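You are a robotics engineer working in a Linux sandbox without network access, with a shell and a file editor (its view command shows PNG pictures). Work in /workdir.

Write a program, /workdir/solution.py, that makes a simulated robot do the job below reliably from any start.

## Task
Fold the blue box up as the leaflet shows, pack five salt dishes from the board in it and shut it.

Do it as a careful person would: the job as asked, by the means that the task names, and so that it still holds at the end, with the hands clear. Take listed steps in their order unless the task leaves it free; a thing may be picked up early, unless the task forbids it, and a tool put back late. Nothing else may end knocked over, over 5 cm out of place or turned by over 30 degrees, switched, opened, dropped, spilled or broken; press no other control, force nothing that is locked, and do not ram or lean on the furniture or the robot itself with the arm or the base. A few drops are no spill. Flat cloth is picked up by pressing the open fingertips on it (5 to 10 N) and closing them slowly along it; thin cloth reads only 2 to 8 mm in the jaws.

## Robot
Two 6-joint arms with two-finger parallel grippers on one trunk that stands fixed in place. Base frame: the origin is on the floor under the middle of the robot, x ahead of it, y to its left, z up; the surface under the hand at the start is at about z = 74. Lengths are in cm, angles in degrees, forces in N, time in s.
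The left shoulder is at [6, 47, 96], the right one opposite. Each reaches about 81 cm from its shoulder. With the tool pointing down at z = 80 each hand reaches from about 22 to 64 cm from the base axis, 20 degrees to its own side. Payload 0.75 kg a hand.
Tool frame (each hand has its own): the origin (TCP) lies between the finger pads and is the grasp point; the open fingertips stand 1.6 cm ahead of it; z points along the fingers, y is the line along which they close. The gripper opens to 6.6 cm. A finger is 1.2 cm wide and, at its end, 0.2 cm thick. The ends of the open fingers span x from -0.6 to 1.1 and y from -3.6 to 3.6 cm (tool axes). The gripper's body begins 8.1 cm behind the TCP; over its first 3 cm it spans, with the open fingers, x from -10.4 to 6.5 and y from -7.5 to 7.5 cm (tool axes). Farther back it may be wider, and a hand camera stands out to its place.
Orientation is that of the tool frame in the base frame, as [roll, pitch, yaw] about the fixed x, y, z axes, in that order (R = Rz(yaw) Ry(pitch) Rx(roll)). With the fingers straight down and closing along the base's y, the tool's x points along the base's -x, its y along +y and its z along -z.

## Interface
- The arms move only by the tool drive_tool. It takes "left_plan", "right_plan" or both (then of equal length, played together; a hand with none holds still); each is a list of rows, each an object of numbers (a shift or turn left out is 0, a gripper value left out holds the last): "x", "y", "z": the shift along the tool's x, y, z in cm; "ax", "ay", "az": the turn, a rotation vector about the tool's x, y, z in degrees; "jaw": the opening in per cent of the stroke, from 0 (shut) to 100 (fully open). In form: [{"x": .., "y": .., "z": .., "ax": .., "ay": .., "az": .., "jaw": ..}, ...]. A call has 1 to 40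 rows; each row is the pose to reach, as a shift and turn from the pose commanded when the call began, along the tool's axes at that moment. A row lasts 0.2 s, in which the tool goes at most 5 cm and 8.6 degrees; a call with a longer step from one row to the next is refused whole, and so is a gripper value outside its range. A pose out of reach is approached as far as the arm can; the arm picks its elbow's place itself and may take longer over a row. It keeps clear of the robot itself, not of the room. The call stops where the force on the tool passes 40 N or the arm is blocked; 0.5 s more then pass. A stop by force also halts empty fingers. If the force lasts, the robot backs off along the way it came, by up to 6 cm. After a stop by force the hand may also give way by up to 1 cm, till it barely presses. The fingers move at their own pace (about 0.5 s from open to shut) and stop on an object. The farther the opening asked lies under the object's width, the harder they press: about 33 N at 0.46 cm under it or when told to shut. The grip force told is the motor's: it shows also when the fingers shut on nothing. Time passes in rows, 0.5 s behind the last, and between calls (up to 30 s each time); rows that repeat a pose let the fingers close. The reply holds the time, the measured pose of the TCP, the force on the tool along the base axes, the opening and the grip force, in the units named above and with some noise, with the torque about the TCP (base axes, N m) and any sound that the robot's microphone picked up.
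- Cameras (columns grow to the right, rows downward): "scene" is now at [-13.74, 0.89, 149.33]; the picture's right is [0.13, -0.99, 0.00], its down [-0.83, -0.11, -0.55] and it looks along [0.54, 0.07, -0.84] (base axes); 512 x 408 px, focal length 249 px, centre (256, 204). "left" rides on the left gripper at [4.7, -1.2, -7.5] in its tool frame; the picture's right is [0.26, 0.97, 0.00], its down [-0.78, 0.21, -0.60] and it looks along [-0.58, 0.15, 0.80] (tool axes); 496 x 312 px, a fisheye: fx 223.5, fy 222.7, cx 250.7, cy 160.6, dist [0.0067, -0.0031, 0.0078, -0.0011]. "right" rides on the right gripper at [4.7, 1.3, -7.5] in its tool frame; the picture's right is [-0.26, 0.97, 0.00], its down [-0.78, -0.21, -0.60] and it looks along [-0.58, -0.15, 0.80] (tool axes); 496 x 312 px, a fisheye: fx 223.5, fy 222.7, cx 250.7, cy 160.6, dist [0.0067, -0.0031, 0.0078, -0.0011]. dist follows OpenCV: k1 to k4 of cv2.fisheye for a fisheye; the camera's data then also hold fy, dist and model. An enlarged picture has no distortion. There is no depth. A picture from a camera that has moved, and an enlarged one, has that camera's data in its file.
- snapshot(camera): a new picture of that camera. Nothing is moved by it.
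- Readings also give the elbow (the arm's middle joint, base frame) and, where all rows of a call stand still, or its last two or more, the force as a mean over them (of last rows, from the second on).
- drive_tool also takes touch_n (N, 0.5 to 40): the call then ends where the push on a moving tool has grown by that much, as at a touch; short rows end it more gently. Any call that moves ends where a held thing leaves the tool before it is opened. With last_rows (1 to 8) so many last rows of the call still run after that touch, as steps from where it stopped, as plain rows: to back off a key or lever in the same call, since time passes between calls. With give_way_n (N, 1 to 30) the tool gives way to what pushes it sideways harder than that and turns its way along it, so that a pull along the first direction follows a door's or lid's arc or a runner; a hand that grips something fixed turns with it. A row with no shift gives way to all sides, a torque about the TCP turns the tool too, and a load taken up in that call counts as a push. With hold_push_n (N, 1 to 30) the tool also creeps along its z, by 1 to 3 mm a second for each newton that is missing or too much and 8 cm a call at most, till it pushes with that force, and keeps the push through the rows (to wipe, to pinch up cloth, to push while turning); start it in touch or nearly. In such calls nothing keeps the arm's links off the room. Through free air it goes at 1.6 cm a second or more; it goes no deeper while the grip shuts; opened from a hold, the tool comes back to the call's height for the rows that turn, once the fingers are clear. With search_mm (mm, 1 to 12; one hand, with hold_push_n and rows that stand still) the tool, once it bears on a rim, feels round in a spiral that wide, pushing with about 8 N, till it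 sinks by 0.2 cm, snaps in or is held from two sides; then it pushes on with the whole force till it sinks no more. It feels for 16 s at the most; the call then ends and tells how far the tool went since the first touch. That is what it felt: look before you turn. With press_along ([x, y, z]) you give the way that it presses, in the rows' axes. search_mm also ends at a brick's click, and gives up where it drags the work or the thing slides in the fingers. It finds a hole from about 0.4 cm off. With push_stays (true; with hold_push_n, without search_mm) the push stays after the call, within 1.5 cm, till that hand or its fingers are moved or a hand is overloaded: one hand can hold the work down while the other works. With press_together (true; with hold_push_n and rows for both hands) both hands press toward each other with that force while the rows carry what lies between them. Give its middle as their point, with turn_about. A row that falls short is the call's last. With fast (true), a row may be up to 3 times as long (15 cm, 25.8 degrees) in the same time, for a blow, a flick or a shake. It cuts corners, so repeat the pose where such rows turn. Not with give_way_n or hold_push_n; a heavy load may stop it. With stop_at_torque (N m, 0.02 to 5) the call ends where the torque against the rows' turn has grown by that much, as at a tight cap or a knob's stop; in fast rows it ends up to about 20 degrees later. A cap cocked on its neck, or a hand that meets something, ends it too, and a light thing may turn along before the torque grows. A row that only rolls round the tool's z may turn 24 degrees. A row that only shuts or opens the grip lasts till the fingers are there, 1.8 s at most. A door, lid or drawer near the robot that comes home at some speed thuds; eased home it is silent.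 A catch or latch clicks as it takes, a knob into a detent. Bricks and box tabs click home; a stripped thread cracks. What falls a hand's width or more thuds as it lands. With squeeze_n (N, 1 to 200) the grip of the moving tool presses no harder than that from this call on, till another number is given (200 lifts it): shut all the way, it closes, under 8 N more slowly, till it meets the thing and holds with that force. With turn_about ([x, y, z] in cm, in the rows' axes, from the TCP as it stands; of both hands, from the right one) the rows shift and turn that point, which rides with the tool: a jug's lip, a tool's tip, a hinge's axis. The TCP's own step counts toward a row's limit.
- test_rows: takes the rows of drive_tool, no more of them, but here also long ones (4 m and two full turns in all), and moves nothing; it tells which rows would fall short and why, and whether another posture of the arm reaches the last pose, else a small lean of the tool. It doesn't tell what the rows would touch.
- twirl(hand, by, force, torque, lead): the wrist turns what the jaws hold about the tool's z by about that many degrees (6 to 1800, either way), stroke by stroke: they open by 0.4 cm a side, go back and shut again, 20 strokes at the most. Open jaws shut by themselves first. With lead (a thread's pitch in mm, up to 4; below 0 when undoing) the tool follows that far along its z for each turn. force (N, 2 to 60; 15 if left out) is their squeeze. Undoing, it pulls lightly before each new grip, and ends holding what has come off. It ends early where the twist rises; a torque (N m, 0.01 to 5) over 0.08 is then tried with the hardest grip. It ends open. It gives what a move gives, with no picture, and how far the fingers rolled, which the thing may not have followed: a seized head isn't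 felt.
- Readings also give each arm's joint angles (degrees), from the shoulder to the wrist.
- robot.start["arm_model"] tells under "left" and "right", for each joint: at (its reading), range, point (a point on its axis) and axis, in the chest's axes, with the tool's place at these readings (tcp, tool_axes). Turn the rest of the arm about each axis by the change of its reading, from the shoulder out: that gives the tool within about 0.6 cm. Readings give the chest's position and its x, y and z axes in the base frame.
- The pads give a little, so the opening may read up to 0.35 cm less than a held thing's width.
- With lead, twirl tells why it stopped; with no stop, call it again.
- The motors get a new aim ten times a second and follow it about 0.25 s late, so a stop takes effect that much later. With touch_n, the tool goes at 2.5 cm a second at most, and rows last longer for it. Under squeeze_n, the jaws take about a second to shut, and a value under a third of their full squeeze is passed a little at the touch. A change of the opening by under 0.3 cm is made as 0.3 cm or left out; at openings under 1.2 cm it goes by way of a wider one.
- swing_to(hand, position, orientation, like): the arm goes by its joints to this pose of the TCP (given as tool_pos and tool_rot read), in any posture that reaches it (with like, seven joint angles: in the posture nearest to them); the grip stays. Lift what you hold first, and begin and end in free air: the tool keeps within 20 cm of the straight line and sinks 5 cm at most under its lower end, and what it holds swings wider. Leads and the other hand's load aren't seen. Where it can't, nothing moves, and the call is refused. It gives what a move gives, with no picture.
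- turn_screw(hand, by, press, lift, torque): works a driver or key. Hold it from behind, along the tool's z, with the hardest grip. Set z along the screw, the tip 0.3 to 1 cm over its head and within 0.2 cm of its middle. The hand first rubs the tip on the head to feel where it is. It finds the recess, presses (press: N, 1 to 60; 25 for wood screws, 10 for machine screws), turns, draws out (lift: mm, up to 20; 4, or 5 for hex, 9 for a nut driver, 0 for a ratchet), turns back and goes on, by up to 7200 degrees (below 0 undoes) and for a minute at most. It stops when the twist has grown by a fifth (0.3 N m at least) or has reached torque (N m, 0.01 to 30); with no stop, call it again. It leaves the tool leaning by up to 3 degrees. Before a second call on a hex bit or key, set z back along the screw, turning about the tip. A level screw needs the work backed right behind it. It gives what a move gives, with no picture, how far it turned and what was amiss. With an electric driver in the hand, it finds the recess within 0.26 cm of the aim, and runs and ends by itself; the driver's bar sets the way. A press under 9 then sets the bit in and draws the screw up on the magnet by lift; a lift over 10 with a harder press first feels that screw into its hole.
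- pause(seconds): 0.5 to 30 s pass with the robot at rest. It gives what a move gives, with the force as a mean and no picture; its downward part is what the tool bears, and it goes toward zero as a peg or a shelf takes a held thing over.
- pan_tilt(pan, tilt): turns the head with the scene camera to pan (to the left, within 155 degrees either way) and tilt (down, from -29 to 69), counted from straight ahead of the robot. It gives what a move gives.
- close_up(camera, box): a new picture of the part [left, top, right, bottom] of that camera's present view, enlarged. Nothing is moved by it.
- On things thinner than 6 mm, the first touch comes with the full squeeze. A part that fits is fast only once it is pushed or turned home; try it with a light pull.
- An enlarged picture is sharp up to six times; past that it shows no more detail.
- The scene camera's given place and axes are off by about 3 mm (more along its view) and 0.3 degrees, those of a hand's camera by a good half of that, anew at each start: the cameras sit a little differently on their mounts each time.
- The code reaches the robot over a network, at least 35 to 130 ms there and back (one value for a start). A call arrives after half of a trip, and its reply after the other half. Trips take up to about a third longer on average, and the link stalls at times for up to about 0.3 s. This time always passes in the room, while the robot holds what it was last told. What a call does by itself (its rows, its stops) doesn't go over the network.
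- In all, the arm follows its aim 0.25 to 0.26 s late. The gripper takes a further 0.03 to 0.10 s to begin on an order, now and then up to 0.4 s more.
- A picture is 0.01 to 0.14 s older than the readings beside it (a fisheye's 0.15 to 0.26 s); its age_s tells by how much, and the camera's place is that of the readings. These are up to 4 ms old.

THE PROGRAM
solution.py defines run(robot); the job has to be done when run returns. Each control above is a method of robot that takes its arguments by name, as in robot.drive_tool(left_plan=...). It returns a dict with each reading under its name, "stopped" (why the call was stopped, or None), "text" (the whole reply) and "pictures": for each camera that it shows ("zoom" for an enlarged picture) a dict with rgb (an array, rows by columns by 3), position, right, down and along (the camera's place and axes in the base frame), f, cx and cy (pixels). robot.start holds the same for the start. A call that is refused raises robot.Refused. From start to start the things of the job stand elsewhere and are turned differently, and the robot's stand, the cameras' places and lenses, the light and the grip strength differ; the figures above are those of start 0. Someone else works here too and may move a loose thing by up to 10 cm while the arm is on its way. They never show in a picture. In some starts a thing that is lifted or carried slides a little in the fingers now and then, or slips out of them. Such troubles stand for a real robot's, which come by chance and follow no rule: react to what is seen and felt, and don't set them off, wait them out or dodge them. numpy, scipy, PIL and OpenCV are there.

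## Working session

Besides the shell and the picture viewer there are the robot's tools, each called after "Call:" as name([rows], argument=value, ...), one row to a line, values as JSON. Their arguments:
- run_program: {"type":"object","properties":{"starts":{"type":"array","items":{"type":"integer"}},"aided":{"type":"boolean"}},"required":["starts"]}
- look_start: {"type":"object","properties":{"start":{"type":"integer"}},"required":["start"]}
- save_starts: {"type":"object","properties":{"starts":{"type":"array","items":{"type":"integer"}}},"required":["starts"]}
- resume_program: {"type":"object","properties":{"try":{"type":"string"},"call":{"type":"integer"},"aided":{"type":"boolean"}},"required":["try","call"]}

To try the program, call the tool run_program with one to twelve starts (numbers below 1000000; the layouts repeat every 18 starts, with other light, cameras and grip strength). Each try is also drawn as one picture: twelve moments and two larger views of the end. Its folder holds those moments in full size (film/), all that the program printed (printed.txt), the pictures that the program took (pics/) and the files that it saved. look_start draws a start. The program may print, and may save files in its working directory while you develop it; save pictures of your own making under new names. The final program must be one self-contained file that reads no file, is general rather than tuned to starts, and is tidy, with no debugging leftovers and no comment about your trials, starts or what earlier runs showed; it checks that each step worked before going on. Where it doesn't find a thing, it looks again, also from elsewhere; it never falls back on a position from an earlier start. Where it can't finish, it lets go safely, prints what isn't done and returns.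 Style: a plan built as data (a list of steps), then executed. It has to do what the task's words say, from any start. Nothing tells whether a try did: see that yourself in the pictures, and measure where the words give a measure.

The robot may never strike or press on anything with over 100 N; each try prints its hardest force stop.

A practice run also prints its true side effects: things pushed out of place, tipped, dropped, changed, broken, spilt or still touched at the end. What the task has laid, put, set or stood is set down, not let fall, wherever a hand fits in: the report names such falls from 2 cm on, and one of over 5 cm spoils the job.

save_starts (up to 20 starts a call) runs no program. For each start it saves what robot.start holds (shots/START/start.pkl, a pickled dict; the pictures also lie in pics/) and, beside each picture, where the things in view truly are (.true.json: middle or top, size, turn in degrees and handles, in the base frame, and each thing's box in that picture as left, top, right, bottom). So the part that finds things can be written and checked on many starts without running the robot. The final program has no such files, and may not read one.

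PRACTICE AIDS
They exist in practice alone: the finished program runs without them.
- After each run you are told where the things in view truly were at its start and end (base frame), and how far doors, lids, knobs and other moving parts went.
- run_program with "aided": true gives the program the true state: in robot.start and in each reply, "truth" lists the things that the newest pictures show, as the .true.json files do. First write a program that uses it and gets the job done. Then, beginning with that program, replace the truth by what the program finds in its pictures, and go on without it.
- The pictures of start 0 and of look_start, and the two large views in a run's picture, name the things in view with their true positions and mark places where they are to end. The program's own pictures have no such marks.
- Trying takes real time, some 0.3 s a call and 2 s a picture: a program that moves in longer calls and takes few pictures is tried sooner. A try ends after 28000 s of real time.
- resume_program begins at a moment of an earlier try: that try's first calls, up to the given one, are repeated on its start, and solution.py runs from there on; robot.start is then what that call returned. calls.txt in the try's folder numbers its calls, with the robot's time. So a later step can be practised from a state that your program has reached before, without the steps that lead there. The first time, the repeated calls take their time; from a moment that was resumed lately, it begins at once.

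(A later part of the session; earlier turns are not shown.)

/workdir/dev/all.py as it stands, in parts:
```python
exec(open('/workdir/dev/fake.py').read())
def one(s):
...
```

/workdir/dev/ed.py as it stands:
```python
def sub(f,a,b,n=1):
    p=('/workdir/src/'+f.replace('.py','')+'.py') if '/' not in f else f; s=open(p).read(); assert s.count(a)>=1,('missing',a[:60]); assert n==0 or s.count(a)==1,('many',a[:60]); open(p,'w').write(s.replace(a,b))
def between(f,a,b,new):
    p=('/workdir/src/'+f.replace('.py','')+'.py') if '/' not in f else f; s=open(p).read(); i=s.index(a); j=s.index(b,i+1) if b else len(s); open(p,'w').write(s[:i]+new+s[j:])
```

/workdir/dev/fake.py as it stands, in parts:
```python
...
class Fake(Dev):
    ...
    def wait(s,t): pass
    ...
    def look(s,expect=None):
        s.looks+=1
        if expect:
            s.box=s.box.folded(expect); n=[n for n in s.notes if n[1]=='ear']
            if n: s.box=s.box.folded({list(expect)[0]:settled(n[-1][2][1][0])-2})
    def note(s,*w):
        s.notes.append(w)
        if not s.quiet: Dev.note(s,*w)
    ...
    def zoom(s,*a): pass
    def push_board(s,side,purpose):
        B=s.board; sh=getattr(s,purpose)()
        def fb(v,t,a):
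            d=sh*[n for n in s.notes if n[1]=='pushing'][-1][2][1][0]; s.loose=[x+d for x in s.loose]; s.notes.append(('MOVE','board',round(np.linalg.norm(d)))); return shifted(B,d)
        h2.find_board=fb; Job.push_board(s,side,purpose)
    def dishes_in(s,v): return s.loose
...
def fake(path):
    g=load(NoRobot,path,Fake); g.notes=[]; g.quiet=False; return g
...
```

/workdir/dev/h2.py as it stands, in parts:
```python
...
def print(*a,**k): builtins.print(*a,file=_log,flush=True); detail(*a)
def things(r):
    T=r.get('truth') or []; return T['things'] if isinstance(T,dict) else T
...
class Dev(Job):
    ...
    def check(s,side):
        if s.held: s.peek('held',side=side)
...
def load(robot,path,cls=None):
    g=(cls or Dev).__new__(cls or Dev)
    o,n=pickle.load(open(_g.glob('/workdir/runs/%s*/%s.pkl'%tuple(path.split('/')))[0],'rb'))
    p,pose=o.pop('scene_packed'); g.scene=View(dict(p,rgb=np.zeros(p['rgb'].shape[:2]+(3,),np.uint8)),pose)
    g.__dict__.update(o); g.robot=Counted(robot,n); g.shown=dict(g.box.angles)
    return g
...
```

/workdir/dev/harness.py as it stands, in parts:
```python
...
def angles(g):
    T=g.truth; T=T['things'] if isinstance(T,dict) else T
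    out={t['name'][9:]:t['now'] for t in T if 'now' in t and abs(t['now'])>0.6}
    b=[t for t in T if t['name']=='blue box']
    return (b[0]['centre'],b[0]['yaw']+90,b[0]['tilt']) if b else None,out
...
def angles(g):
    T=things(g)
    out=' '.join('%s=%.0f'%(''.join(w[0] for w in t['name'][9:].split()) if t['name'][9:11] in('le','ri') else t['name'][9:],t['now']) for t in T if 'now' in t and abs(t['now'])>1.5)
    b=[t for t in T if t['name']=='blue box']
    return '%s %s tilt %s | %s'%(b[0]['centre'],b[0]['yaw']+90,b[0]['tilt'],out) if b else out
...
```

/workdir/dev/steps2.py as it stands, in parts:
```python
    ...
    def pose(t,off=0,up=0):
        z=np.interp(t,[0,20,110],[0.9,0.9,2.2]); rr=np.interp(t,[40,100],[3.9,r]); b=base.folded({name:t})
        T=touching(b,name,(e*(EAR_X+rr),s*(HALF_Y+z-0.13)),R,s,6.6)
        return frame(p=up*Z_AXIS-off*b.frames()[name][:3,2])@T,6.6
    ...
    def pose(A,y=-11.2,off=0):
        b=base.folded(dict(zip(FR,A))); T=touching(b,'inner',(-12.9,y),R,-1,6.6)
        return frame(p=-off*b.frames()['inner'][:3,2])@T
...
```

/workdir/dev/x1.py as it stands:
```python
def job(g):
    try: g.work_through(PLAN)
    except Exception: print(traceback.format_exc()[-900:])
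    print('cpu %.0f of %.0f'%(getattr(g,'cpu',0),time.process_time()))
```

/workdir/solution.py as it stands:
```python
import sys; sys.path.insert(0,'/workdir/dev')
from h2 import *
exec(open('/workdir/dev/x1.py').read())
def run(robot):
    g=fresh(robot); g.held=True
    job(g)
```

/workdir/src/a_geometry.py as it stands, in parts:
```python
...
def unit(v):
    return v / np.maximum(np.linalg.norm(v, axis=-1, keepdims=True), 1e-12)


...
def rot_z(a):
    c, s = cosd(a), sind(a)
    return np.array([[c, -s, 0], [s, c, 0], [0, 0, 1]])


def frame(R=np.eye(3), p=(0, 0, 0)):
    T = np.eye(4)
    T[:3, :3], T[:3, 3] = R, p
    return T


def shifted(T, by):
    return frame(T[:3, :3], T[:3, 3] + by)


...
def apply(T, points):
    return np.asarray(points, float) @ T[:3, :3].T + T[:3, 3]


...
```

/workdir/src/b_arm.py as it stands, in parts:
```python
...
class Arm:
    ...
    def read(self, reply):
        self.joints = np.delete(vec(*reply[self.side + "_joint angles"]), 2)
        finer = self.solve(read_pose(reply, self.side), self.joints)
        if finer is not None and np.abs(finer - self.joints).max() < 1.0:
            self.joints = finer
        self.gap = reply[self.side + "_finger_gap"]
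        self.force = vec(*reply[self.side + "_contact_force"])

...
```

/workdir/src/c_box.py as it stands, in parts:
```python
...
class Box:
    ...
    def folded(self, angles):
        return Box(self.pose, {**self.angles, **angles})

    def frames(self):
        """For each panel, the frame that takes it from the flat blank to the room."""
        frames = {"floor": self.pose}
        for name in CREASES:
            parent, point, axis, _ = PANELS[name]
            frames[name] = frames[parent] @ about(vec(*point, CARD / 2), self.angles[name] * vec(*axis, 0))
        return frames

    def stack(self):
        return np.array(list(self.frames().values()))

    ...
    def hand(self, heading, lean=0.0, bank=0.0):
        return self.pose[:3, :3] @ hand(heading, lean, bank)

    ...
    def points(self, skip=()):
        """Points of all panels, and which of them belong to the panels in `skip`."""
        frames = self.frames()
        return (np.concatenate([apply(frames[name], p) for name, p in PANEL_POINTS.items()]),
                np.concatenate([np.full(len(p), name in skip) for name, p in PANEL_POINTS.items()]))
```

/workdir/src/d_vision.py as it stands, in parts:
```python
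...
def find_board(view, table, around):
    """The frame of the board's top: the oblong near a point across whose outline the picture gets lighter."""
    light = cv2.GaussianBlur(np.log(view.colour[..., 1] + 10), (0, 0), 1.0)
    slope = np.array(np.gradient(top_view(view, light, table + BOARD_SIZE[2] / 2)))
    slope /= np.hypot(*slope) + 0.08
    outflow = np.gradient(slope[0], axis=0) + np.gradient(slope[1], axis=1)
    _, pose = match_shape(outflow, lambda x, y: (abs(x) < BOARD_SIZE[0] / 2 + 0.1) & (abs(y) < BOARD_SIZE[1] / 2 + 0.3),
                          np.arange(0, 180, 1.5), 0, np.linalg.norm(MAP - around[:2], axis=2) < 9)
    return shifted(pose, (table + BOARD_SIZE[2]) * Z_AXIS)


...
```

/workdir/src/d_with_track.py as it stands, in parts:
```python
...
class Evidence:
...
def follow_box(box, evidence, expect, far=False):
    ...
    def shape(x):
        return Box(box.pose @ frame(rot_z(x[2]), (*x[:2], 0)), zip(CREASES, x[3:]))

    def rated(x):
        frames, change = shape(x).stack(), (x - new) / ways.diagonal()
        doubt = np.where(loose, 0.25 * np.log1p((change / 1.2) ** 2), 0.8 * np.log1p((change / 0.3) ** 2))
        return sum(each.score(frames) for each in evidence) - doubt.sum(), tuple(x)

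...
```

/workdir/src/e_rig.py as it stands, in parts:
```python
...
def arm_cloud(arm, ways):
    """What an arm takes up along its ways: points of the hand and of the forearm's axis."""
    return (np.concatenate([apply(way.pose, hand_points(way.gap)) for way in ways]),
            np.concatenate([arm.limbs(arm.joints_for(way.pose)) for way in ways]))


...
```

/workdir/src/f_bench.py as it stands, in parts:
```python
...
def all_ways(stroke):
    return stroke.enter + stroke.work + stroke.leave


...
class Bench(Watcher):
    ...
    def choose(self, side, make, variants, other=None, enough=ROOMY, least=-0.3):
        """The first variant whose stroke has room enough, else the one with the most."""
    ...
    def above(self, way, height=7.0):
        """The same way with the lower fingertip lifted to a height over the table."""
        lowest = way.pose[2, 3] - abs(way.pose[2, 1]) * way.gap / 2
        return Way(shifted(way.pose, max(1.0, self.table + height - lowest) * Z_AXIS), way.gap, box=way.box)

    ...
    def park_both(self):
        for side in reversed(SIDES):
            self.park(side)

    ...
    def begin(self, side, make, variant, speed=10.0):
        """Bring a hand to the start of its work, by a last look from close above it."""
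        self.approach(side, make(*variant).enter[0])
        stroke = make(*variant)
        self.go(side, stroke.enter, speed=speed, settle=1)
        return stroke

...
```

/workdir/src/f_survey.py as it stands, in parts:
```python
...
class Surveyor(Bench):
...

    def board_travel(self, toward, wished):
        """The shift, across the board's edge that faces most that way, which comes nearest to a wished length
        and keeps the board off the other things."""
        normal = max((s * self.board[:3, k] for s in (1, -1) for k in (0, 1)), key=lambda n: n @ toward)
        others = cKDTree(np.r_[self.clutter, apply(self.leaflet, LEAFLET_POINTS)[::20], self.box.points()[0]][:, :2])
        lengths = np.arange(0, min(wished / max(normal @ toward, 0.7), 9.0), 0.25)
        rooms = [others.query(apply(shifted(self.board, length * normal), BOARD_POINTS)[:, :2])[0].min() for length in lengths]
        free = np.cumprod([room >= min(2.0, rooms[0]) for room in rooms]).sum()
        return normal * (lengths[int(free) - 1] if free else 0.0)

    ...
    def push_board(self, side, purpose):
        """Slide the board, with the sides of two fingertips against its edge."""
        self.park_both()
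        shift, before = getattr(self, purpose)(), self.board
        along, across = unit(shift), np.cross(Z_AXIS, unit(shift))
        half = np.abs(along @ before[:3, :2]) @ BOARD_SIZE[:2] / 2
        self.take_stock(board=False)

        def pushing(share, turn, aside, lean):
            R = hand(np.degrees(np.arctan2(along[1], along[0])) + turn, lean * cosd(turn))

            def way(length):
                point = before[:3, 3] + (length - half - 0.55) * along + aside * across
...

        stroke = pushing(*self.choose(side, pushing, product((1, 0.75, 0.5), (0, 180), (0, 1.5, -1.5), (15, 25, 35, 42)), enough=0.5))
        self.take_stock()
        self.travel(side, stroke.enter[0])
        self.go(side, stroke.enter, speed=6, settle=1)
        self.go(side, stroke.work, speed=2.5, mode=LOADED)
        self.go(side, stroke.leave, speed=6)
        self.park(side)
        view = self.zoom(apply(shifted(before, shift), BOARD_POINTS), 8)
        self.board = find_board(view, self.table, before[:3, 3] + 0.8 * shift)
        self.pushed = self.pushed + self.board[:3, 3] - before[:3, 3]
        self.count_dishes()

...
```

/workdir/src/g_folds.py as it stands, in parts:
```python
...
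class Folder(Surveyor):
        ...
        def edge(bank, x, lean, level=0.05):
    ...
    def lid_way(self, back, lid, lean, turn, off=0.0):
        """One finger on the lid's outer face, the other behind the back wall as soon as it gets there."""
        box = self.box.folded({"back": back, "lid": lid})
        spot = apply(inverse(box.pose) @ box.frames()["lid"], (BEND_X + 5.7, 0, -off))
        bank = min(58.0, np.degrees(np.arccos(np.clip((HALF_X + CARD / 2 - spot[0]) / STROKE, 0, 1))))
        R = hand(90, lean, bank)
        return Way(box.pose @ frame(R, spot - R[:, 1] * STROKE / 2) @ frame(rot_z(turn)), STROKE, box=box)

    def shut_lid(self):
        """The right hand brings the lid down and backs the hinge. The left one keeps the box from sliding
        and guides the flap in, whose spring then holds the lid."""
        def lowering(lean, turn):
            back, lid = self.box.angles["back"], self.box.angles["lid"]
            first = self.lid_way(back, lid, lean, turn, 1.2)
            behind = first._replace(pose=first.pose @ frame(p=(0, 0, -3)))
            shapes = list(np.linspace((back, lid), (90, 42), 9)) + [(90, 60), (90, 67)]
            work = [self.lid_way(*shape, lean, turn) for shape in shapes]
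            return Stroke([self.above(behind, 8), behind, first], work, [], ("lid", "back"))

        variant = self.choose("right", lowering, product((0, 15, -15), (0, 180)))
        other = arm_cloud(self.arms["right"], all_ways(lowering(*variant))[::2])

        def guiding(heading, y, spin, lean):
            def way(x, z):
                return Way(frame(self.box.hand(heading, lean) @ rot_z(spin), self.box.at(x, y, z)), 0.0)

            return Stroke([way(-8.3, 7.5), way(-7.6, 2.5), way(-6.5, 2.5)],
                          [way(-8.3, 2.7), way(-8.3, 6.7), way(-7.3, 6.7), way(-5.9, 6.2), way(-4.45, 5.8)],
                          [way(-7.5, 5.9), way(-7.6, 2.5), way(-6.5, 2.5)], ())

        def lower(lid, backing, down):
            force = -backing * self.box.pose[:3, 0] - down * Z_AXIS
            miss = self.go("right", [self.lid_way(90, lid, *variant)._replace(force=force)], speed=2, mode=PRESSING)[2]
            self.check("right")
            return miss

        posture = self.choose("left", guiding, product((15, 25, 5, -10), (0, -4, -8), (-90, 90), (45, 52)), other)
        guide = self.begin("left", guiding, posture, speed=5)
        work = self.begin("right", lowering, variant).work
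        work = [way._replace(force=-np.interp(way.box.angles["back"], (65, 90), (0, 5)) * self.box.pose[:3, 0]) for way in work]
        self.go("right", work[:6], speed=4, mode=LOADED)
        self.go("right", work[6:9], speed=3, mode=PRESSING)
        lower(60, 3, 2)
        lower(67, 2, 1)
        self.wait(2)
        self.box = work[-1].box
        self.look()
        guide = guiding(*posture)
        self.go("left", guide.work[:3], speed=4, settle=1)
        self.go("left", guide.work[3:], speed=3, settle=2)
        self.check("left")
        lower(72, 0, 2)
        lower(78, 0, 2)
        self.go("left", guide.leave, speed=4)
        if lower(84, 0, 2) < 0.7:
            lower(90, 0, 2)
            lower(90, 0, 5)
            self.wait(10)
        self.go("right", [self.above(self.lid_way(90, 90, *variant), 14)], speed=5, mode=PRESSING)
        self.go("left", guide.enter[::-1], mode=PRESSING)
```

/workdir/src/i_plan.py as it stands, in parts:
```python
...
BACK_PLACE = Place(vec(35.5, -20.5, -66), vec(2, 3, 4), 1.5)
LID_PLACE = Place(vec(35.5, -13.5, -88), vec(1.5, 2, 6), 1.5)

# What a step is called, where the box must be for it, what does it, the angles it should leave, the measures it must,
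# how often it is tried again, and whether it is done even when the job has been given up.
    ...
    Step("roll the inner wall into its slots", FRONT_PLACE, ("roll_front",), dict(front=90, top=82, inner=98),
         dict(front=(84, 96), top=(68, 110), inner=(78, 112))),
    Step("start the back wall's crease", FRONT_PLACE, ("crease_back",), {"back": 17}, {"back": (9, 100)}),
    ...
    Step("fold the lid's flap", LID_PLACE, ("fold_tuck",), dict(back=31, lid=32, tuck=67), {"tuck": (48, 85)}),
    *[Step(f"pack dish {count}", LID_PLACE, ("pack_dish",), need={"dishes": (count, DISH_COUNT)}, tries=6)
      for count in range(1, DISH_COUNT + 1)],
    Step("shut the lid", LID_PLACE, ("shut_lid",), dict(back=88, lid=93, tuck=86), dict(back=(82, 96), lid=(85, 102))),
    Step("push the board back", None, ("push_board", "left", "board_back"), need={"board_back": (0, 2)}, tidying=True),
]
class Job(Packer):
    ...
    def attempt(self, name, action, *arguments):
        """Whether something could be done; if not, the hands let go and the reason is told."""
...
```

```bash
cd /workdir && cp -r src old/src_ctx5 && cat > /tmp/e.py <<'EOF'
exec(open('/workdir/dev/ed.py').read())
between('g_folds','    def shut_lid(self):',None,'''    def shut_lid(self):
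        """The right hand brings the lid down and backs the hinge. The left one keeps the box from sliding
        and guides the flap in, whose spring then holds the lid."""
        def lowering(lean, turn):
            shapes = list(np.linspace((31, 30), (90, 42), 9)) + [(90, 60), (90, 70)]
            first = self.lid_way(*shapes[0], lean, turn, 1.2)
            behind = first._replace(pose=first.pose @ frame(p=(0, 0, -3)))
            work = [self.lid_way(*shape, lean, turn) for shape in shapes]
            return Stroke([self.above(behind, 8), behind, first], work, [], ("lid", "back"))

        variant = self.choose("right", lowering, product((0, 15, -15), (0, 180)))
        other = arm_cloud(self.arms["right"], all_ways(lowering(*variant))[::2])

        def guiding(heading, y, spin, lean):
            def ways(*places):
                return [Way(frame(self.box.hand(heading, lean) @ rot_z(spin), self.box.at(x, y, z)), 0.0) for x, z in places]

            return Stroke(ways((-8.3, 7.5), (-7.6, 2.5), (-6.5, 2.5)),
                          ways((-8.3, 2.7), (-8.3, 6.9), (-6.9, 6.9), (-5.85, 6.5), (-5.15, 6.05), (-4.45, 5.9), (-4.7, 5.1)),
                          ways((-6.0, 5.3), (-7.6, 5.3), (-7.6, 2.5), (-6.5, 2.5)), ())

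        def lower(lid, backing, most):
            """Press harder until the finger has come down as far as that angle takes it; tells what is missing."""
            way = self.lid_way(90, lid, *variant)
            inward = way.box.frames()["lid"][:3, 2]
            for _ in range(4):
                force = push[0] * inward - backing * self.box.pose[:3, 0]
                missing = -self.go("right", [way._replace(force=force)], speed=2, mode=PRESSING) @ inward
                if missing < 0.12 or push[0] >= most:
                    break
                push[0] = min(most, push[0] + 1 + 5 * missing)
            self.note("lower", lid, round(missing, 2), round(push[0], 1))
            self.check("right")
            return missing

        posture = self.choose("left", guiding, product((15, 25, 5, -10), (0, -4, -8), (-90, 90), (45, 52)), other)
        guide = self.begin("left", guiding, posture, speed=5)
        work, sprung, push = self.begin("right", lowering, variant).work, self.box.angles, [2.0]
        work = [way._replace(force=-np.interp(way.box.angles["back"], (65, 90), (0, 5)) * self.box.pose[:3, 0]) for way in work]
        self.go("right", work[:6], speed=4, mode=LOADED)
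        self.go("right", work[6:9], speed=3, mode=PRESSING)
        lower(60, 3, 2)
        lower(70, 1, 12)
        self.box = work[-1].box
        self.look()
        guide = guiding(*posture)
        self.go("left", guide.work[:3], speed=4, settle=1)
        self.go("left", guide.work[3:6], speed=3, settle=1)
        self.check("left")
        lower(75, 0, 12)
        self.go("left", guide.work[6:], speed=2, mode=LOADED)
        self.check("left")
        lower(80, 0, 12)
        self.go("left", guide.leave, speed=4)
        if lower(85, 0, 14) < 0.4:
            lower(91, 0, 14)
            self.wait(12)
        self.go("right", [self.above(self.lid_way(90, 90, *variant), 14)], speed=5, mode=PRESSING)
        self.go("left", guide.enter[::-1], mode=PRESSING)
        self.box = self.box.folded(dict(back=50, lid=46, tuck=sprung["tuck"]))
        self.wait(4)
''')
sub('d_with_track','frames, change = shape(x).stack(), (x - new) / ways.diagonal()','frames, change = shape(x).stack(), np.minimum(np.abs(x - new), np.abs(x - old)) / ways.diagonal()')
sub('i_plan','dict(front=(84, 96), top=(68, 110), inner=(78, 112))','dict(front=(84, 100), inner=(70, 115))')
EOF
python3 /tmp/e.py; cat dev/lib.py | head -20; export OMP_NUM_THREADS=1 OPENBLAS_NUM_THREADS=1; ls runs/094*/d[0-9]*.pkl | wc -l
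```

```text
import glob, glob as _g
for _f in sorted(_g.glob('/workdir/src/[a-y]_*.py')): exec(compile(open(_f).read(),_f,'exec'))
import pickle, json, sys, time
np.set_printoptions(suppress=True,precision=2,linewidth=200)
def sheet(ims,cols,scale=1.0):
    h=max(i.shape[0] for i in ims); w=max(i.shape[1] for i in ims)
    rows=(len(ims)+cols-1)//cols
    o=np.zeros((rows*h,cols*w,3),np.uint8)
    for k,i in enumerate(ims):
        o[k//cols*h:k//cols*h+i.shape[0],k%cols*w:k%cols*w+i.shape[1]]=i
    if scale!=1: o=cv2.resize(o,None,fx=scale,fy=scale,interpolation=cv2.INTER_AREA if scale<1 else cv2.INTER_CUBIC)
    return o
def truth_of(s):
    th={'dishes':[]}
    for c in ['scene','left','right']:
        for t in json.load(open(f'/workdir/shots/{s}/pics/000_{c}.true.json'))['things']:
            if t['name']=='salt dish':
                if t['centre'] not in th['dishes']: th['dishes'].append(t['centre'])
            else: th[t['name']]=t
    return th
546
```

```bash
cd /workdir && cat > dev/res.py <<'EOF'
"""res.py RUNPREFIX STEP [LAST]: a stub that resumes any start of that run at that step (found by the robot's pose)"""
import sys
run,k=sys.argv[1],int(sys.argv[2]); last=int(sys.argv[3]) if len(sys.argv)>3 else k
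extra=sys.argv[4] if len(sys.argv)>4 else 'pass'
open('/workdir/solution.py','w').write(f'''import sys; sys.path.insert(0,'/workdir/dev')
from h2 import *
def run(robot):
    best=None
    for f in glob.glob('/workdir/runs/{run}*/s{k:02d}.pkl'):
        o,n=pickle.load(open(f,'rb'))
        e=sum(np.abs(np.delete(vec(*robot.start[s+"_joint angles"]),2)-o['arms'][s].joints).sum() for s in SIDES)
        if best is None or e<best[0]: best=e,f.split('/')[-2]
    g=load(robot,best[1]+'/s{k:02d}'); g.held=True; print('from',best[1],round(best[0],1))
    {extra}
    try:
        for st in PLAN[{k}:{last}+1]:
            if not g.attempt(st.name,g.carry_out,st): print('FAILED',st.name); break
    except Exception: print(traceback.format_exc()[-900:])
''')
import glob,pickle,re
for f in sorted(glob.glob(f'/workdir/runs/{run}*/log.txt')):
    m=re.search(rf'^{k}\.\w+ c(\d+)',open(f).read(),re.M)
    if m: print(f.split('/')[-2],m.group(1))
EOF
python3 dev/res.py 094 23; cat dev/log.py
```

```text
094_start0 593
094_start13 584
094_start16 577
094_start21 600
094_start28 595
094_start4 661
import sys,glob
for r in [r for a in sys.argv[1:] or [sorted(glob.glob('/workdir/runs/*'))[-1].split('/')[-1][:3]] for r in sorted(glob.glob('/workdir/runs/'+(a if '_' in a else a+'*')))]:
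    print(r.split('/')[-1])
    t=open(r+'/log.txt').read().replace('\n   ',' | ').replace('\n  ',' | '); import re; t=re.sub(r'Not done: ([^;]*);.*',r'ND \1',t); t=re.sub(r' +',' ',t).replace('\n',' '); print(t if len(t)<3000 else t[:2400]+' ...... '+t[-500:])
```

Call:
resume_program(try="094_start0", call=593, aided=true)

```text
start 0: the program ran to its end; ended at 1274 s after 43 calls; force stops 0; side effects: none; picture: runs/095_start0/film.png
truly, at the start (base frame, cm): blue box middle [29.3, -13.0, 74.1], turned -102.0 degrees; salt dish middle [41.1, 11.5, 76.4], turned -103.0 degrees; blue box inside top [29.5, -13.1, 74.3], turned -102.0 degrees; salt dish middle [31.0, 21.6, 76.4], turned -103.0 degrees; salt dish middle [46.6, 18.1, 76.4], turned -103.0 degrees; salt dish middle [33.3, 13.3, 76.4], turned -103.0 degrees; salt dish middle [38.8, 19.8, 76.4], turned -103.0 degrees; board middle [38.0, 16.1, 74.6], turned -103.0 degrees; blue box left side middle [32.3, 1.8, 74.1], turned to 0.0 degrees (shut 90.0, open 0.0); blue box left front ear middle [24.3, 3.4, 74.1], turned to 0.0 degrees (shut 90.0, open 0.0); blue box left back ear middle [40.2, 0.1, 74.1], turned to 0.0 degrees (shut 90.0, open 0.0); blue box front wall middle [21.3, -11.4, 74.1], turned to -0.0 degrees (shut 90.0, open 0.0); blue box wall top middle [19.1, -10.9, 74.1], turned to -0.0 degrees (shut 90.0, open 0.0); blue box inner wall middle [16.9, -10.5, 74.1], turned to -0.0 degrees (shut 90.0, open 0.0); blue box back wall middle [37.2, -14.7, 74.1], turned to -0.0 degrees (shut 90.0, open 0.0); blue box left lid wing middle [47.8, -2.5, 74.1], turned to 0.0 degrees (shut 90.0, open 0.0)
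truly, at the end (base frame, cm): blue box middle [35.8, -12.6, 74.1], turned -179.0 degrees; blue box inside top [35.8, -12.8, 74.3], turned -179.0 degrees; blue box wall top middle [35.8, -6.8, 78.1], turned to 88.7 degrees (shut 90.0, open 0.0); blue box front wall middle [35.8, -6.4, 76.1], turned to 89.2 degrees (shut 90.0, open 0.0); blue box inner wall middle [35.8, -7.2, 76.2], turned to 90.3 degrees (shut 90.0, open 0.0); blue box lid flap middle [35.8, -7.6, 76.1], turned to 83.9 degrees (shut 90.0, open 0.0); blue box lid middle [35.8, -13.3, 77.8], turned to 95.4 degrees (shut 90.0, open 0.0); blue box right front ear middle [25.1, -6.9, 76.0], turned to 89.5 degrees (shut 90.0, open 0.0); blue box back wall middle [35.9, -18.9, 76.1], turned to 86.9 degrees (shut 90.0, open 0.0); blue box right lid wing middle [23.2, -13.3, 76.4], turned to 90.9 degrees (shut 90.0, open 0.0); blue box right side middle [22.7, -12.8, 76.1], turned to 91.0 degrees (shut 90.0, open 0.0); blue box left side middle [49.0, -12.5, 76.1], turned to 89.9 degrees (shut 90.0, open 0.0); board middle [38.0, 16.1, 74.6], turned -103.0 degrees; box leaflet middle [73.6, -15.6, 87.3], turned -104.0 degrees
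truly, parts that move: blue box left side turns from 90 (shut) to 0 (open) degrees: 0 at the start, -0.1 to 159.2 on the way, 89.9 at the end; blue box left front ear turns from 90 (shut) to 0 (open) degrees: 0 at the start, -74.5 to 140.1 on the way, 89.5 at the end; blue box left back ear turns from 90 (shut) to 0 (open) degrees: 0 at the start, -74.4 to 145.5 on the way, 89.3 at the end; blue box front wall turns from 90 (shut) to 0 (open) degrees: -0 at the start, -0.1 to 90.7 on the way, 89.2 at the end; blue box wall top turns from 90 (shut) to 0 (open) degrees: -0 at the start, -1 to 98.4 on the way, 88.7 at the end; blue box inner wall turns from 90 (shut) to 0 (open) degrees: -0 at the start, -0.7 to 110.3 on the way, 90.3 at the end; blue box back wall turns from 90 (shut) to 0 (open) degrees: -0 at the start, -0.6 to 90.6 on the way, 86.9 at the end; blue box left lid wing turns from 90 (shut) to 0 (open) degrees: 0 at the start, -0.8 to 149 on the way, 88.5 at the end
```

```bash
cd /workdir && cat runs/095_start0/detail.txt
```

```text
from 094_start0 1.3
23.shut_lid c593
   right lowering 1.5 [0, 0]
   left guiding 1.4 [15, 0, -90, 45]
  [595] top=89 inner=90 ls=90 lfe=90 rfe=90 rbe=88 ERR top 72/89
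  [599] tuck=67
   lower 60 0.16 2.0
  [605] p1 held back=91 lid=54 tip [ 3.29 -0.38  5.36] F [ -4. -10.  -8.] gap 6.60
   lower 70 0.04 3.6
  [608] p2 held lid=67 tip [ 3.2  -0.04  4.47] F [6. 3. 7.] gap 6.60
  [609] back=91 lid=67
  [614] p3 held back=87 lid=72 tuck=103 lbe=89 tip [-4.64  0.45  5.89] F [ 0.  7. -5.] gap 0.00
   lower 75 0.09 3.6
  [616] p4 held lid=79 tip [3.71 0.04 3.98] F [-13. -15.  11.] gap 6.58
  [618] p5 held tuck=95 tip [-4.78  0.25  5.1 ] F [2. 0. 5.] gap 0.00
   lower 80 0.02 5.3
  [621] p6 held lid=84 tuck=93 tip [3.59 0.2  3.56] F [ -5. -10.  11.] gap 6.60
   lower 85 -0.04 7.0
  [625] p7 held lid=88 tuck=89 tip [3.52 0.15 3.09] F [1. 0. 9.] gap 6.60
   lower 91 -0.11 7.0
  [627] p8 held lid=94 tuck=85 tip [3.53 0.11 2.47] F [-10.  -7.   8.] gap 6.60
  [636] (36.1 -12.4 -90) back=87 lid=95 tuck=84 ERR top 75/89 rw 113/91
```

Call:
resume_program(try="094_start16", call=577, aided=true)

```text
start 16: the program ran to its end; ended at 1241 s after 42 calls; force stops 0; side effects: none; picture: runs/096_start16/film.png
truly, at the start (base frame, cm): blue box middle [32.9, -14.2, 74.1], turned -103.0 degrees; salt dish middle [33.7, 20.9, 76.4], turned -93.0 degrees; blue box inside top [33.1, -14.3, 74.3], turned -103.0 degrees; salt dish middle [41.7, 20.5, 76.4], turned -93.0 degrees; salt dish middle [45.3, 12.7, 76.4], turned -93.0 degrees; salt dish middle [37.3, 13.1, 76.4], turned -93.0 degrees; salt dish middle [49.7, 20.0, 76.4], turned -93.0 degrees; board middle [41.5, 16.7, 74.6], turned -93.0 degrees; blue box front wall middle [25.0, -12.4, 74.1], turned to -0.0 degrees (shut 90.0, open 0.0); blue box left front ear middle [28.2, 2.3, 74.1], turned to 0.0 degrees (shut 90.0, open 0.0); blue box wall top middle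 [22.8, -11.9, 74.1], turned to -0.0 degrees (shut 90.0, open 0.0); blue box inner wall middle [20.6, -11.4, 74.1], turned to 0.0 degrees (shut 90.0, open 0.0); blue box left side middle [36.3, 0.5, 74.1], turned to 0.0 degrees (shut 90.0, open 0.0); blue box back wall middle [40.9, -16.0, 74.1], turned to -0.0 degrees (shut 90.0, open 0.0); blue box left back ear middle [44.1, -1.3, 74.1], turned to 0.0 degrees (shut 90.0, open 0.0); blue box right front ear middle [21.6, -27.1, 74.1], turned to 0.0 degrees (shut 90.0, open 0.0)
truly, at the end (base frame, cm): blue box middle [37.0, -12.1, 74.1], turned -175.0 degrees; blue box inside top [37.0, -12.2, 74.3], turned -175.0 degrees; blue box wall top middle [36.5, -6.2, 78.1], turned to 90.4 degrees (shut 90.0, open 0.0); blue box front wall middle [36.5, -5.9, 76.1], turned to 89.2 degrees (shut 90.0, open 0.0); blue box inner wall middle [36.5, -6.6, 76.1], turned to 88.6 degrees (shut 90.0, open 0.0); blue box lid flap middle [36.6, -7.0, 76.3], turned to 85.1 degrees (shut 90.0, open 0.0); blue box lid middle [37.1, -12.8, 78.0], turned to 94.1 degrees (shut 90.0, open 0.0); blue box back wall middle [37.6, -18.3, 76.1], turned to 86.8 degrees (shut 90.0, open 0.0); blue box right lid wing middle [24.4, -13.7, 76.5], turned to 90.7 degrees (shut 90.0, open 0.0); blue box right side middle [24.0, -13.2, 76.1], turned to 91.8 degrees (shut 90.0, open 0.0); blue box left side middle [50.1, -10.9, 76.1], turned to 90.5 degrees (shut 90.0, open 0.0); board middle [41.5, 16.7, 74.6], turned -93.0 degrees; box leaflet middle [71.4, -10.1, 87.3], turned -101.0 degrees
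truly, parts that move: blue box front wall turns from 90 (shut) to 0 (open) degrees: -0 at the start, -0 to 90.7 on the way, 89.2 at the end; blue box left front ear turns from 90 (shut) to 0 (open) degrees: 0 at the start, -76.1 to 143.9 on the way, 89.5 at the end; blue box wall top turns from 90 (shut) to 0 (open) degrees: -0 at the start, -0 to 98.8 on the way, 90.4 at the end; blue box inner wall turns from 90 (shut) to 0 (open) degrees: 0 at the start, 0 to 110.5 on the way, 88.6 at the end; blue box left side turns from 90 (shut) to 0 (open) degrees: 0 at the start, -0.1 to 159.7 on the way, 90.5 at the end; blue box back wall turns from 90 (shut) to 0 (open) degrees: -0 at the start, -0.3 to 90.8 on the way, 86.8 at the end; blue box left back ear turns from 90 (shut) to 0 (open) degrees: 0 at the start, -76 to 147.3 on the way, 89.4 at the end; blue box right front ear turns from 90 (shut) to 0 (open) degrees: 0 at the start, -78.9 to 151 on the way, 89.5 at the end
```

```bash
cd /workdir && cat runs/096_start16/detail.txt | grep -v "^   [lr].* 1\.[0-9] \[" ; cat > /tmp/e.py <<'EOF'
exec(open('/workdir/dev/ed.py').read())
between('f_survey','    def board_travel(','        along, across = unit(shift)','''    def board_normal(self):
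        """That one of the board's axes which points most to the left."""
        return max((s * self.board[:3, k] for s in (1, -1) for k in (0, 1)), key=lambda axis: axis[1])

    def board_travel(self, way, wished, margin):
        """As much of a wished length as the board can go that way and keep off the other things."""
        others = cKDTree(np.r_[self.clutter, apply(self.leaflet, LEAFLET_POINTS)[::20], self.box.points()[0]][:, :2])
        lengths = np.arange(0, np.clip(wished, 0.1, 9.0), 0.25)
        rooms = [others.query(apply(shifted(self.board, length * way), BOARD_POINTS)[:, :2])[0].min() for length in lengths]
        return lengths[np.cumprod([room >= min(margin, rooms[0]) for room in rooms]).sum() - 1]

    def board_aside(self):
        """The shift that takes the board out of the way of the folding."""
        way = self.board_normal()
        return way * self.board_travel(way, (BOARD_LIMIT - apply(self.board, BOARD_POINTS)[:, 1].min()) / way[1], 2.0)

    def board_back(self):
        """The shift that takes the board back to where it lay, or near there if the box has come in between."""
        way = -self.board_normal()
        off = -self.pushed @ way
        return way * max(self.board_travel(way, off, 0.7), off - 2.5)

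    def find_board_near(self, place):
        self.board = find_board(self.zoom(BOARD_POINTS @ self.board[:3, :3].T + place, 9), self.table, place)

    def push_board(self, side, purpose):
        """Slide the board, with the sides of two fingertips against its edge."""
        self.park_both()
        self.find_board_near(self.board[:3, 3])
        shift, before = getattr(self, purpose)(), self.board
        if np.linalg.norm(shift) < 0.5:
            return
''')
sub('f_survey','''        view = self.zoom(apply(shifted(before, shift), BOARD_POINTS), 8)
        self.board = find_board(view, self.table, before[:3, 3] + 0.8 * shift)
''','''        self.find_board_near(before[:3, 3] + 0.8 * shift)
''')
sub('d_vision','np.linalg.norm(MAP - around[:2], axis=2) < 9)','np.linalg.norm(MAP - around[:2], axis=2) < 11)')
sub('i_plan','need={"board_back": (0, 2)}','need={"board_back": (0, 1)}')
sub('i_plan','''LID_PLACE = Place(vec(35.5, -13.5, -88), vec(1.5, 2, 6), 1.5)
''','''LID_PLACE = Place(vec(35.5, -13.5, -88), vec(1.5, 2, 6), 1.5)
PACK_PLACE = Place(vec(35.5, -14.0, -88), vec(1.5, 2, 6), 1.5)
''')
sub('i_plan','Step(f"pack dish {count}", LID_PLACE','Step(f"pack dish {count}", PACK_PLACE')
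sub('i_plan','Step("shut the lid", LID_PLACE','Step("shut the lid", PACK_PLACE')
sub('/workdir/dev/fake.py','''        h2.find_board=fb; Job.push_board(s,side,purpose)''','''        calls=[]
        def near(p):
            if calls: s.board=fb(0,0,0)
            calls.append(1)
        s.find_board_near=near; Job.push_board(s,side,purpose)''')
EOF
python3 /tmp/e.py; python3 dev/res.py 094 23 24; cat dev/all.py
```

```text
from 094_start16 1.3
23.shut_lid c577
  [579] top=91 inner=88 ls=90 lfe=90 rfe=90 ERR top 75/91 inner 101/88
  [583] tuck=66
   lower 60 0.68 2.0
  [589] p1 held back=91 lid=50 rbe=94 tip [ 3.1  -0.12  6.08] F [-2. -9. -3.] gap 6.58
   lower 70 0.11 6.2
  [593] p2 held lid=66 rbe=90 tip [ 3.07 -0.11  4.59] F [3. 0. 6.] gap 6.60
  [594] back=91 lid=66 rbe=90
  [599] p3 held back=88 lid=70 tuck=108 tip [-4.66  0.19  5.75] F [-5. 12.  6.] gap 0.00
   lower 75 0.04 6.2
  [601] p4 held lid=77 tip [ 3.55 -0.22  3.97] F [-12. -14.  11.] gap 6.57
  [603] p5 held back=85 lid=81 tuck=99 tip [-4.81  0.06  5.07] F [-0.  2.  7.] gap 0.00
   lower 80 -0.01 6.2
  [605] p6 held lid=84 tuck=96 tip [ 3.52 -0.11  3.54] F [-10. -11.  10.] gap 6.58
   lower 85 0.08 6.2
  [608] p7 held lid=87 tuck=90 tip [3.43 0.01 3.22] F [-8. -9.  9.] gap 6.60
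   lower 91 0.05 6.2
  [610] p8 held lid=92 tuck=87 tip [3.4  0.04 2.63] F [-8. -7.  9.] gap 6.60
  [619] (36.3 -11.9 -85) back=87 lid=94 tuck=85 ERR top 77/90 inner 99/89 tuck 92/85
094_start0 593
094_start13 584
094_start16 577
094_start21 600
094_start28 595
094_start4 661
exec(open('/workdir/dev/fake.py').read())
def one(s):
    g=layout(s); out=['== %d %s'%(s,where(g))]; last=where(g); t0=time.time()
    for k,step in enumerate(PLAN):
        g.notes=[]
        try: g.carry_out(step); err=''
        except Trouble as e:
            err='FAIL %s: %s'%(step.name,e); g.box=g.box.folded(step.expect)
        w=where(g); low=['%s %s %.1f'%(n[0][0],n[1],n[2][0]) for n in g.notes if len(n)==3 and isinstance(n[2],tuple) and n[2][0]<0.45]
        mv=''.join('%s%d '%(n[1][0],n[2]) for n in g.notes if n[0]=='MOVE' and (n[1]=='board' or n[2]>34))
        txt=' '.join(filter(None,[w if w!=last else '','; '.join(dict.fromkeys(low)),mv,err])); last=w
        if txt: out.append('[%d] %s'%(k,txt))
    return ' '.join(out)+''
if __name__=='__main__':
    import multiprocessing as mp
    with mp.Pool(2) as p:
        for r in p.imap(one,[int(a) for a in sys.argv[1:]] or range(18)): print(r,flush=True)
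```

Call:
resume_program(try="094_start21", call=600, aided=true)

```text
start 21: the program ran to its end; ended at 1347 s after 55 calls; force stops 1, the hardest at 40 N; side effects: none; picture: runs/097_start21/film.png
truly, at the start (base frame, cm): blue box middle [32.8, -27.5, 74.1], turned -71.0 degrees; salt dish middle [31.7, 6.1, 76.4], turned 66.0 degrees; blue box inside top [32.9, -27.4, 74.3], turned -71.0 degrees; salt dish middle [45.8, 8.2, 76.4], turned 66.0 degrees; salt dish middle [46.4, -0.4, 76.4], turned 66.0 degrees; salt dish middle [38.4, 11.4, 76.4], turned 66.0 degrees; salt dish middle [39.1, 2.9, 76.4], turned 66.0 degrees; board middle [40.6, 6.3, 74.6], turned 66.0 degrees; blue box left back ear middle [35.6, -10.6, 74.1], turned to 0.0 degrees (shut 90.0, open 0.0); blue box left lid wing middle [43.4, -9.0, 74.1], turned to 0.0 degrees (shut 90.0, open 0.0); blue box back wall middle [40.5, -24.9, 74.1], turned to -0.0 degrees (shut 90.0, open 0.0); blue box left side middle [27.9, -13.2, 74.1], turned to 0.0 degrees (shut 90.0, open 0.0); blue box front wall middle [25.1, -30.1, 74.1], turned to -0.0 degrees (shut 90.0, open 0.0); blue box lid middle [47.7, -22.4, 74.1], turned to -0.0 degrees (shut 90.0, open 0.0); blue box wall top middle [22.9, -30.8, 74.1], turned to -0.0 degrees (shut 90.0, open 0.0); blue box left front ear middle [20.1, -15.8, 74.1], turned to 0.0 degrees (shut 90.0, open 0.0)
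truly, at the end (base frame, cm): blue box inside top [35.0, -14.0, 74.3], turned -178.0 degrees; orange t-shirt middle [56.4, 33.2, 77.2], its own corners (two of the hem, then the upper outer ends) [[55.9, 41.1, 74.1], [56.8, 33.9, 74.1], [46.6, 28.3, 74.1], [64.1, 38.7, 74.1]], the middle of its top edge [54.2, 24.8, 74.5], 21% lying open; blue box back wall middle [35.2, -20.1, 76.1], turned to 86.9 degrees (shut 90.0, open 0.0); blue box lid middle [35.0, -14.5, 77.9], turned to 94.9 degrees (shut 90.0, open 0.0); blue box right lid wing middle [22.3, -14.8, 76.4], turned to 91.0 degrees (shut 90.0, open 0.0); blue box left side middle [48.1, -13.3, 76.1], turned to 90.2 degrees (shut 90.0, open 0.0); blue box right side middle [21.9, -14.3, 76.1], turned to 91.5 degrees (shut 90.0, open 0.0); blue box lid flap middle [34.8, -8.8, 76.2], turned to 84.5 degrees (shut 90.0, open 0.0); blue box wall top middle [34.7, -7.9, 78.1], turned to 87.7 degrees (shut 90.0, open 0.0); blue box inner wall middle [34.8, -8.3, 76.2], turned to 91.3 degrees (shut 90.0, open 0.0); blue box front wall middle [34.7, -7.6, 76.1], turned to 89.2 degrees (shut 90.0, open 0.0); blue box right front ear middle [24.1, -8.4, 76.0], turned to 89.5 degrees (shut 90.0, open 0.0)
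truly, parts that move: blue box left back ear turns from 90 (shut) to 0 (open) degrees: 0 at the start, -69.7 to 146.6 on the way, 89.3 at the end; blue box left lid wing turns from 90 (shut) to 0 (open) degrees: 0 at the start, -0.7 to 149.6 on the way, 87.9 at the end; blue box back wall turns from 90 (shut) to 0 (open) degrees: -0 at the start, -0.2 to 90.6 on the way, 86.9 at the end; blue box left side turns from 90 (shut) to 0 (open) degrees: 0 at the start, -0.1 to 157.7 on the way, 90.2 at the end; blue box front wall turns from 90 (shut) to 0 (open) degrees: -0 at the start, -0 to 90.8 on the way, 89.2 at the end; blue box lid turns from 90 (shut) to 0 (open) degrees: -0 at the start, -0.7 to 94.9 on the way, 94.9 at the end; blue box wall top turns from 90 (shut) to 0 (open) degrees: -0 at the start, -0 to 98.8 on the way, 87.7 at the end; blue box left front ear turns from 90 (shut) to 0 (open) degrees: 0 at the start, -69.7 to 147.1 on the way, 89.5 at the end
```

```bash
cd /workdir && cat runs/097_start21/detail.txt | grep -v "^   [lr].* 1\.[0-9] \[" ; grep -n "board" runs/097_start21/*.txt | head -5
```

```text
from 094_start21 1.1
23.shut_lid c600
  [602] top=88 inner=91 back=37 lfe=90 rfe=90 rbe=90 ERR inner 78/91
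  [606] (34.7 -13.3 -88) tuck=68
   lower 60 -0.33 2.0
  [612] p1 held back=90 lid=57 tip [ 3.03 -0.64  4.95] F [-3. -4. -7.] gap 6.57
   lower 70 0.01 2.0
  [614] p2 held lid=65 tip [ 3.22 -0.26  4.43] F [-3. -3. -6.] gap 6.59
  [615] (34.7 -12.8 -88) back=91 lid=65
  [620] p3 held back=83 lid=73 tuck=109 tip [-4.57  0.21  5.79] F [4. 1. 4.] gap 0.00
   lower 75 0.11 3.8
  [623] p4 held lid=78 tuck=112 tip [3.55 0.13 4.04] F [-11. -15.  16.] gap 6.59
  [625] p5 held tuck=109 tip [-4.93 -0.05  4.98] F [0. 3. 5.] gap 0.00
   lower 80 0.11 3.8
  [627] p6 held lid=82 lbe=89 tip [3.48 0.17 3.67] F [-10. -12.  10.] gap 6.59
   lower 85 0.08 5.4
  [631] p7 held back=87 lid=86 tuck=91 tip [3.66 0.24 3.2 ] F [-5. -9.  9.] gap 6.59
   lower 91 -0.24 5.4
  [633] p8 held lid=94 tuck=86 tip [3.73 0.2  2.34] F [ -8. -11.   9.] gap 6.59
  [642] (35.1 -13.9 -88) back=87 lid=95 tuck=84
24.push_board c642
   dishes 0+0 
   wished [-3.1 -6.9] board [41.   6.5] 64.0 true  None
  [655] lbe=89 lw=88
runs/097_start21/detail.txt:23:24.push_board c642
runs/097_start21/detail.txt:26:   wished [-3.1 -6.9] board [41.   6.5] 64.0 true  None
runs/097_start21/log.txt:13:24.push_board c642
runs/097_start21/log.txt:15:   wished [-3.1 -6.9] board [41.   6.5] 64.0 true  None
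```

```bash
cd /workdir && cat dev/build.py && python3 dev/build.py && wc solution.py && grep -n "note\|check(" solution.py | head
```

```text
"""builds /workdir/solution.py from src, without the hooks"""
import glob,re
text='\n\n\n'.join(open(f).read().strip('\n') for f in sorted(glob.glob('/workdir/src/[a-y]_*.py')))+'\n'
text=re.sub(r'    def (note|check)\(self.*\n        pass\n\n','',text)
text=re.sub(r'(?m)^ *self\.(note|check)\(.*\)\n','',text)
head=open('/workdir/src/head.txt').read()
compile(head+text,'s','exec'); assert 'self.note' not in text and 'self.check' not in text
open('/workdir/solution.py','w').write(head+text); print(len((head+text).split('\n')),'lines')
2146 lines
  2145  12870 108113 solution.py
```

Call:
run_program(starts=[109,110])

```text
start 109: the program ran to its end; ended at 1202 s after 565 calls; force stops 1, the hardest at 40 N; side effects: none; picture: runs/098_start109/film.png
truly, at the start (base frame, cm): blue box middle [31.0, -17.6, 74.1], turned -81.0 degrees; salt dish middle [49.5, 17.0, 76.4], turned -90.0 degrees; blue box inside top [31.2, -17.5, 74.3], turned -81.0 degrees; salt dish middle [37.5, 9.4, 76.4], turned -90.0 degrees; salt dish middle [45.5, 9.4, 76.4], turned -90.0 degrees; salt dish middle [41.5, 17.0, 76.4], turned -90.0 degrees; salt dish middle [33.5, 17.0, 76.4], turned -90.0 degrees; board middle [41.5, 13.2, 74.6], turned -90.0 degrees; blue box back wall middle [39.0, -16.3, 74.1], turned to -0.0 degrees (shut 90.0, open 0.0); blue box left side middle [28.7, -2.6, 74.1], turned to 0.0 degrees (shut 90.0, open 0.0); blue box left back ear middle [36.7, -1.4, 74.1], turned to 0.0 degrees (shut 90.0, open 0.0); blue box front wall middle [23.0, -18.8, 74.1], turned to -0.0 degrees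 (shut 90.0, open 0.0); blue box lid middle [46.6, -15.2, 74.1], turned to -0.0 degrees (shut 90.0, open 0.0); blue box wall top middle [20.7, -19.2, 74.1], turned to -0.0 degrees (shut 90.0, open 0.0); blue box left front ear middle [20.6, -3.9, 74.1], turned to 0.0 degrees (shut 90.0, open 0.0); blue box left lid wing middle [44.7, -1.2, 74.1], turned to 0.0 degrees (shut 90.0, open 0.0)
truly, at the end (base frame, cm): blue box inside top [35.5, -14.7, 74.3], turned -179.0 degrees; orange t-shirt middle [56.4, 43.2, 77.2], its own corners (two of the hem, then the upper outer ends) [[55.9, 51.1, 74.1], [56.8, 43.9, 74.1], [46.6, 38.3, 74.1], [64.1, 48.7, 74.1]], the middle of its top edge [54.2, 34.8, 74.5], 21% lying open; blue box back wall middle [35.6, -20.8, 76.1], turned to 86.9 degrees (shut 90.0, open 0.0); blue box lid middle [35.5, -15.3, 77.8], turned to 95.7 degrees (shut 90.0, open 0.0); blue box right lid wing middle [22.8, -15.3, 76.3], turned to 89.8 degrees (shut 90.0, open 0.0); board middle [41.5, 13.2, 74.6], turned -90.0 degrees; blue box right side middle [22.4, -14.8, 76.1], turned to 91.8 degrees (shut 90.0, open 0.0); blue box left side middle [48.6, -14.3, 76.1], turned to 89.7 degrees (shut 90.0, open 0.0); blue box lid flap middle [35.4, -9.5, 76.0], turned to 83.6 degrees (shut 90.0, open 0.0); blue box wall top middle [35.4, -8.7, 78.1], turned to 88.7 degrees (shut 90.0, open 0.0); blue box inner wall middle [35.4, -9.1, 76.2], turned to 90.3 degrees (shut 90.0, open 0.0); blue box front wall middle [35.4, -8.4, 76.1], turned to 89.2 degrees (shut 90.0, open 0.0)
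truly, parts that move: blue box back wall turns from 90 (shut) to 0 (open) degrees: -0 at the start, -0.6 to 90.7 on the way, 86.9 at the end; blue box left side turns from 90 (shut) to 0 (open) degrees: 0 at the start, -0.1 to 159.7 on the way, 89.7 at the end; blue box left back ear turns from 90 (shut) to 0 (open) degrees: 0 at the start, -76.2 to 142.1 on the way, 89.3 at the end; blue box front wall turns from 90 (shut) to 0 (open) degrees: -0 at the start, -0 to 90.7 on the way, 89.2 at the end; blue box lid turns from 90 (shut) to 0 (open) degrees: -0 at the start, -0.1 to 95.9 on the way, 95.7 at the end; blue box wall top turns from 90 (shut) to 0 (open) degrees: -0 at the start, -0 to 98.8 on the way, 88.7 at the end; blue box left front ear turns from 90 (shut) to 0 (open) degrees: 0 at the start, -76.2 to 143.8 on the way, 89.5 at the end; blue box left lid wing turns from 90 (shut) to 0 (open) degrees: 0 at the start, -2.6 to 149.2 on the way, 88.4 at the end
The box is folded, packed and shut.

start 110: the program ran to its end; ended at 1277 s after 606 calls; force stops 1, the hardest at 40 N; side effects: none; picture: runs/098_start110/film.png
truly, at the start (base frame, cm): blue box middle [36.1, -12.8, 74.1], turned -76.0 degrees; salt dish middle [43.6, 13.5, 76.4], turned -92.0 degrees; blue box inside top [36.2, -12.7, 74.3], turned -76.0 degrees; salt dish middle [39.9, 21.3, 76.4], turned -92.0 degrees; salt dish middle [47.9, 21.0, 76.4], turned -92.0 degrees; salt dish middle [55.9, 20.7, 76.4], turned -92.0 degrees; salt dish middle [51.6, 13.2, 76.4], turned -92.0 degrees; blue box front wall middle [28.2, -14.8, 74.1], turned to -0.0 degrees (shut 90.0, open 0.0); blue box back wall middle [43.9, -10.8, 74.1], turned to -0.0 degrees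 (shut 90.0, open 0.0); blue box wall top middle [26.0, -15.3, 74.1], turned to -0.0 degrees (shut 90.0, open 0.0); blue box left side middle [32.4, 1.9, 74.1], turned to 0.0 degrees (shut 90.0, open 0.0); blue box inner wall middle [23.8, -15.9, 74.1], turned to 0.0 degrees (shut 90.0, open 0.0); blue box left front ear middle [24.4, -0.2, 74.1], turned to 0.0 degrees (shut 90.0, open 0.0); blue box left back ear middle [40.2, 3.8, 74.1], turned to 0.0 degrees (shut 90.0, open 0.0); blue box lid middle [51.3, -8.9, 74.1], turned to -0.0 degrees (shut 90.0, open 0.0); blue box right side middle [39.7, -27.4, 74.1], turned to 0.0 degrees (shut 90.0, open 0.0)
truly, at the end (base frame, cm): blue box inside top [35.7, -14.7, 74.3], turned -176.0 degrees; orange t-shirt middle [61.4, 48.2, 77.2], its own corners (two of the hem, then the upper outer ends) [[60.9, 56.1, 74.1], [61.8, 48.9, 74.1], [51.6, 43.3, 74.1], [69.1, 53.7, 74.1]], the middle of its top edge [59.2, 39.8, 74.5], 21% lying open; blue box back wall middle [36.0, -20.8, 76.1], turned to 86.9 degrees (shut 90.0, open 0.0); blue box lid middle [35.7, -15.3, 77.8], turned to 95.5 degrees (shut 90.0, open 0.0); blue box right lid wing middle [23.0, -15.9, 76.4], turned to 89.0 degrees (shut 90.0, open 0.0); board middle [47.7, 17.2, 74.6], turned -92.0 degrees; blue box right side middle [22.6, -15.4, 76.1], turned to 91.8 degrees (shut 90.0, open 0.0); blue box left side middle [48.8, -13.7, 76.1], turned to 90.2 degrees (shut 90.0, open 0.0); blue box wall top middle [35.3, -8.7, 78.1], turned to 88.5 degrees (shut 90.0, open 0.0); blue box lid flap middle [35.3, -9.5, 76.0], turned to 83.8 degrees (shut 90.0, open 0.0); blue box inner wall middle [35.3, -9.1, 76.2], turned to 90.5 degrees (shut 90.0, open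 0.0); blue box front wall middle [35.2, -8.4, 76.1], turned to 89.2 degrees (shut 90.0, open 0.0)
truly, parts that move: blue box front wall turns from 90 (shut) to 0 (open) degrees: -0 at the start, -0 to 90.7 on the way, 89.2 at the end; blue box back wall turns from 90 (shut) to 0 (open) degrees: -0 at the start, -0.4 to 90.6 on the way, 86.9 at the end; blue box wall top turns from 90 (shut) to 0 (open) degrees: -0 at the start, -0 to 98.9 on the way, 88.5 at the end; blue box left side turns from 90 (shut) to 0 (open) degrees: 0 at the start, -0.1 to 158.2 on the way, 90.2 at the end; blue box inner wall turns from 90 (shut) to 0 (open) degrees: 0 at the start, 0 to 109.8 on the way, 90.5 at the end; blue box left front ear turns from 90 (shut) to 0 (open) degrees: 0 at the start, -71.2 to 145.1 on the way, 89.5 at the end; blue box left back ear turns from 90 (shut) to 0 (open) degrees: 0 at the start, -71.2 to 143.8 on the way, 89.3 at the end; blue box lid turns from 90 (shut) to 0 (open) degrees: -0 at the start, -0.1 to 95.5 on the way, 95.5 at the end
The box is folded, packed and shut.
```

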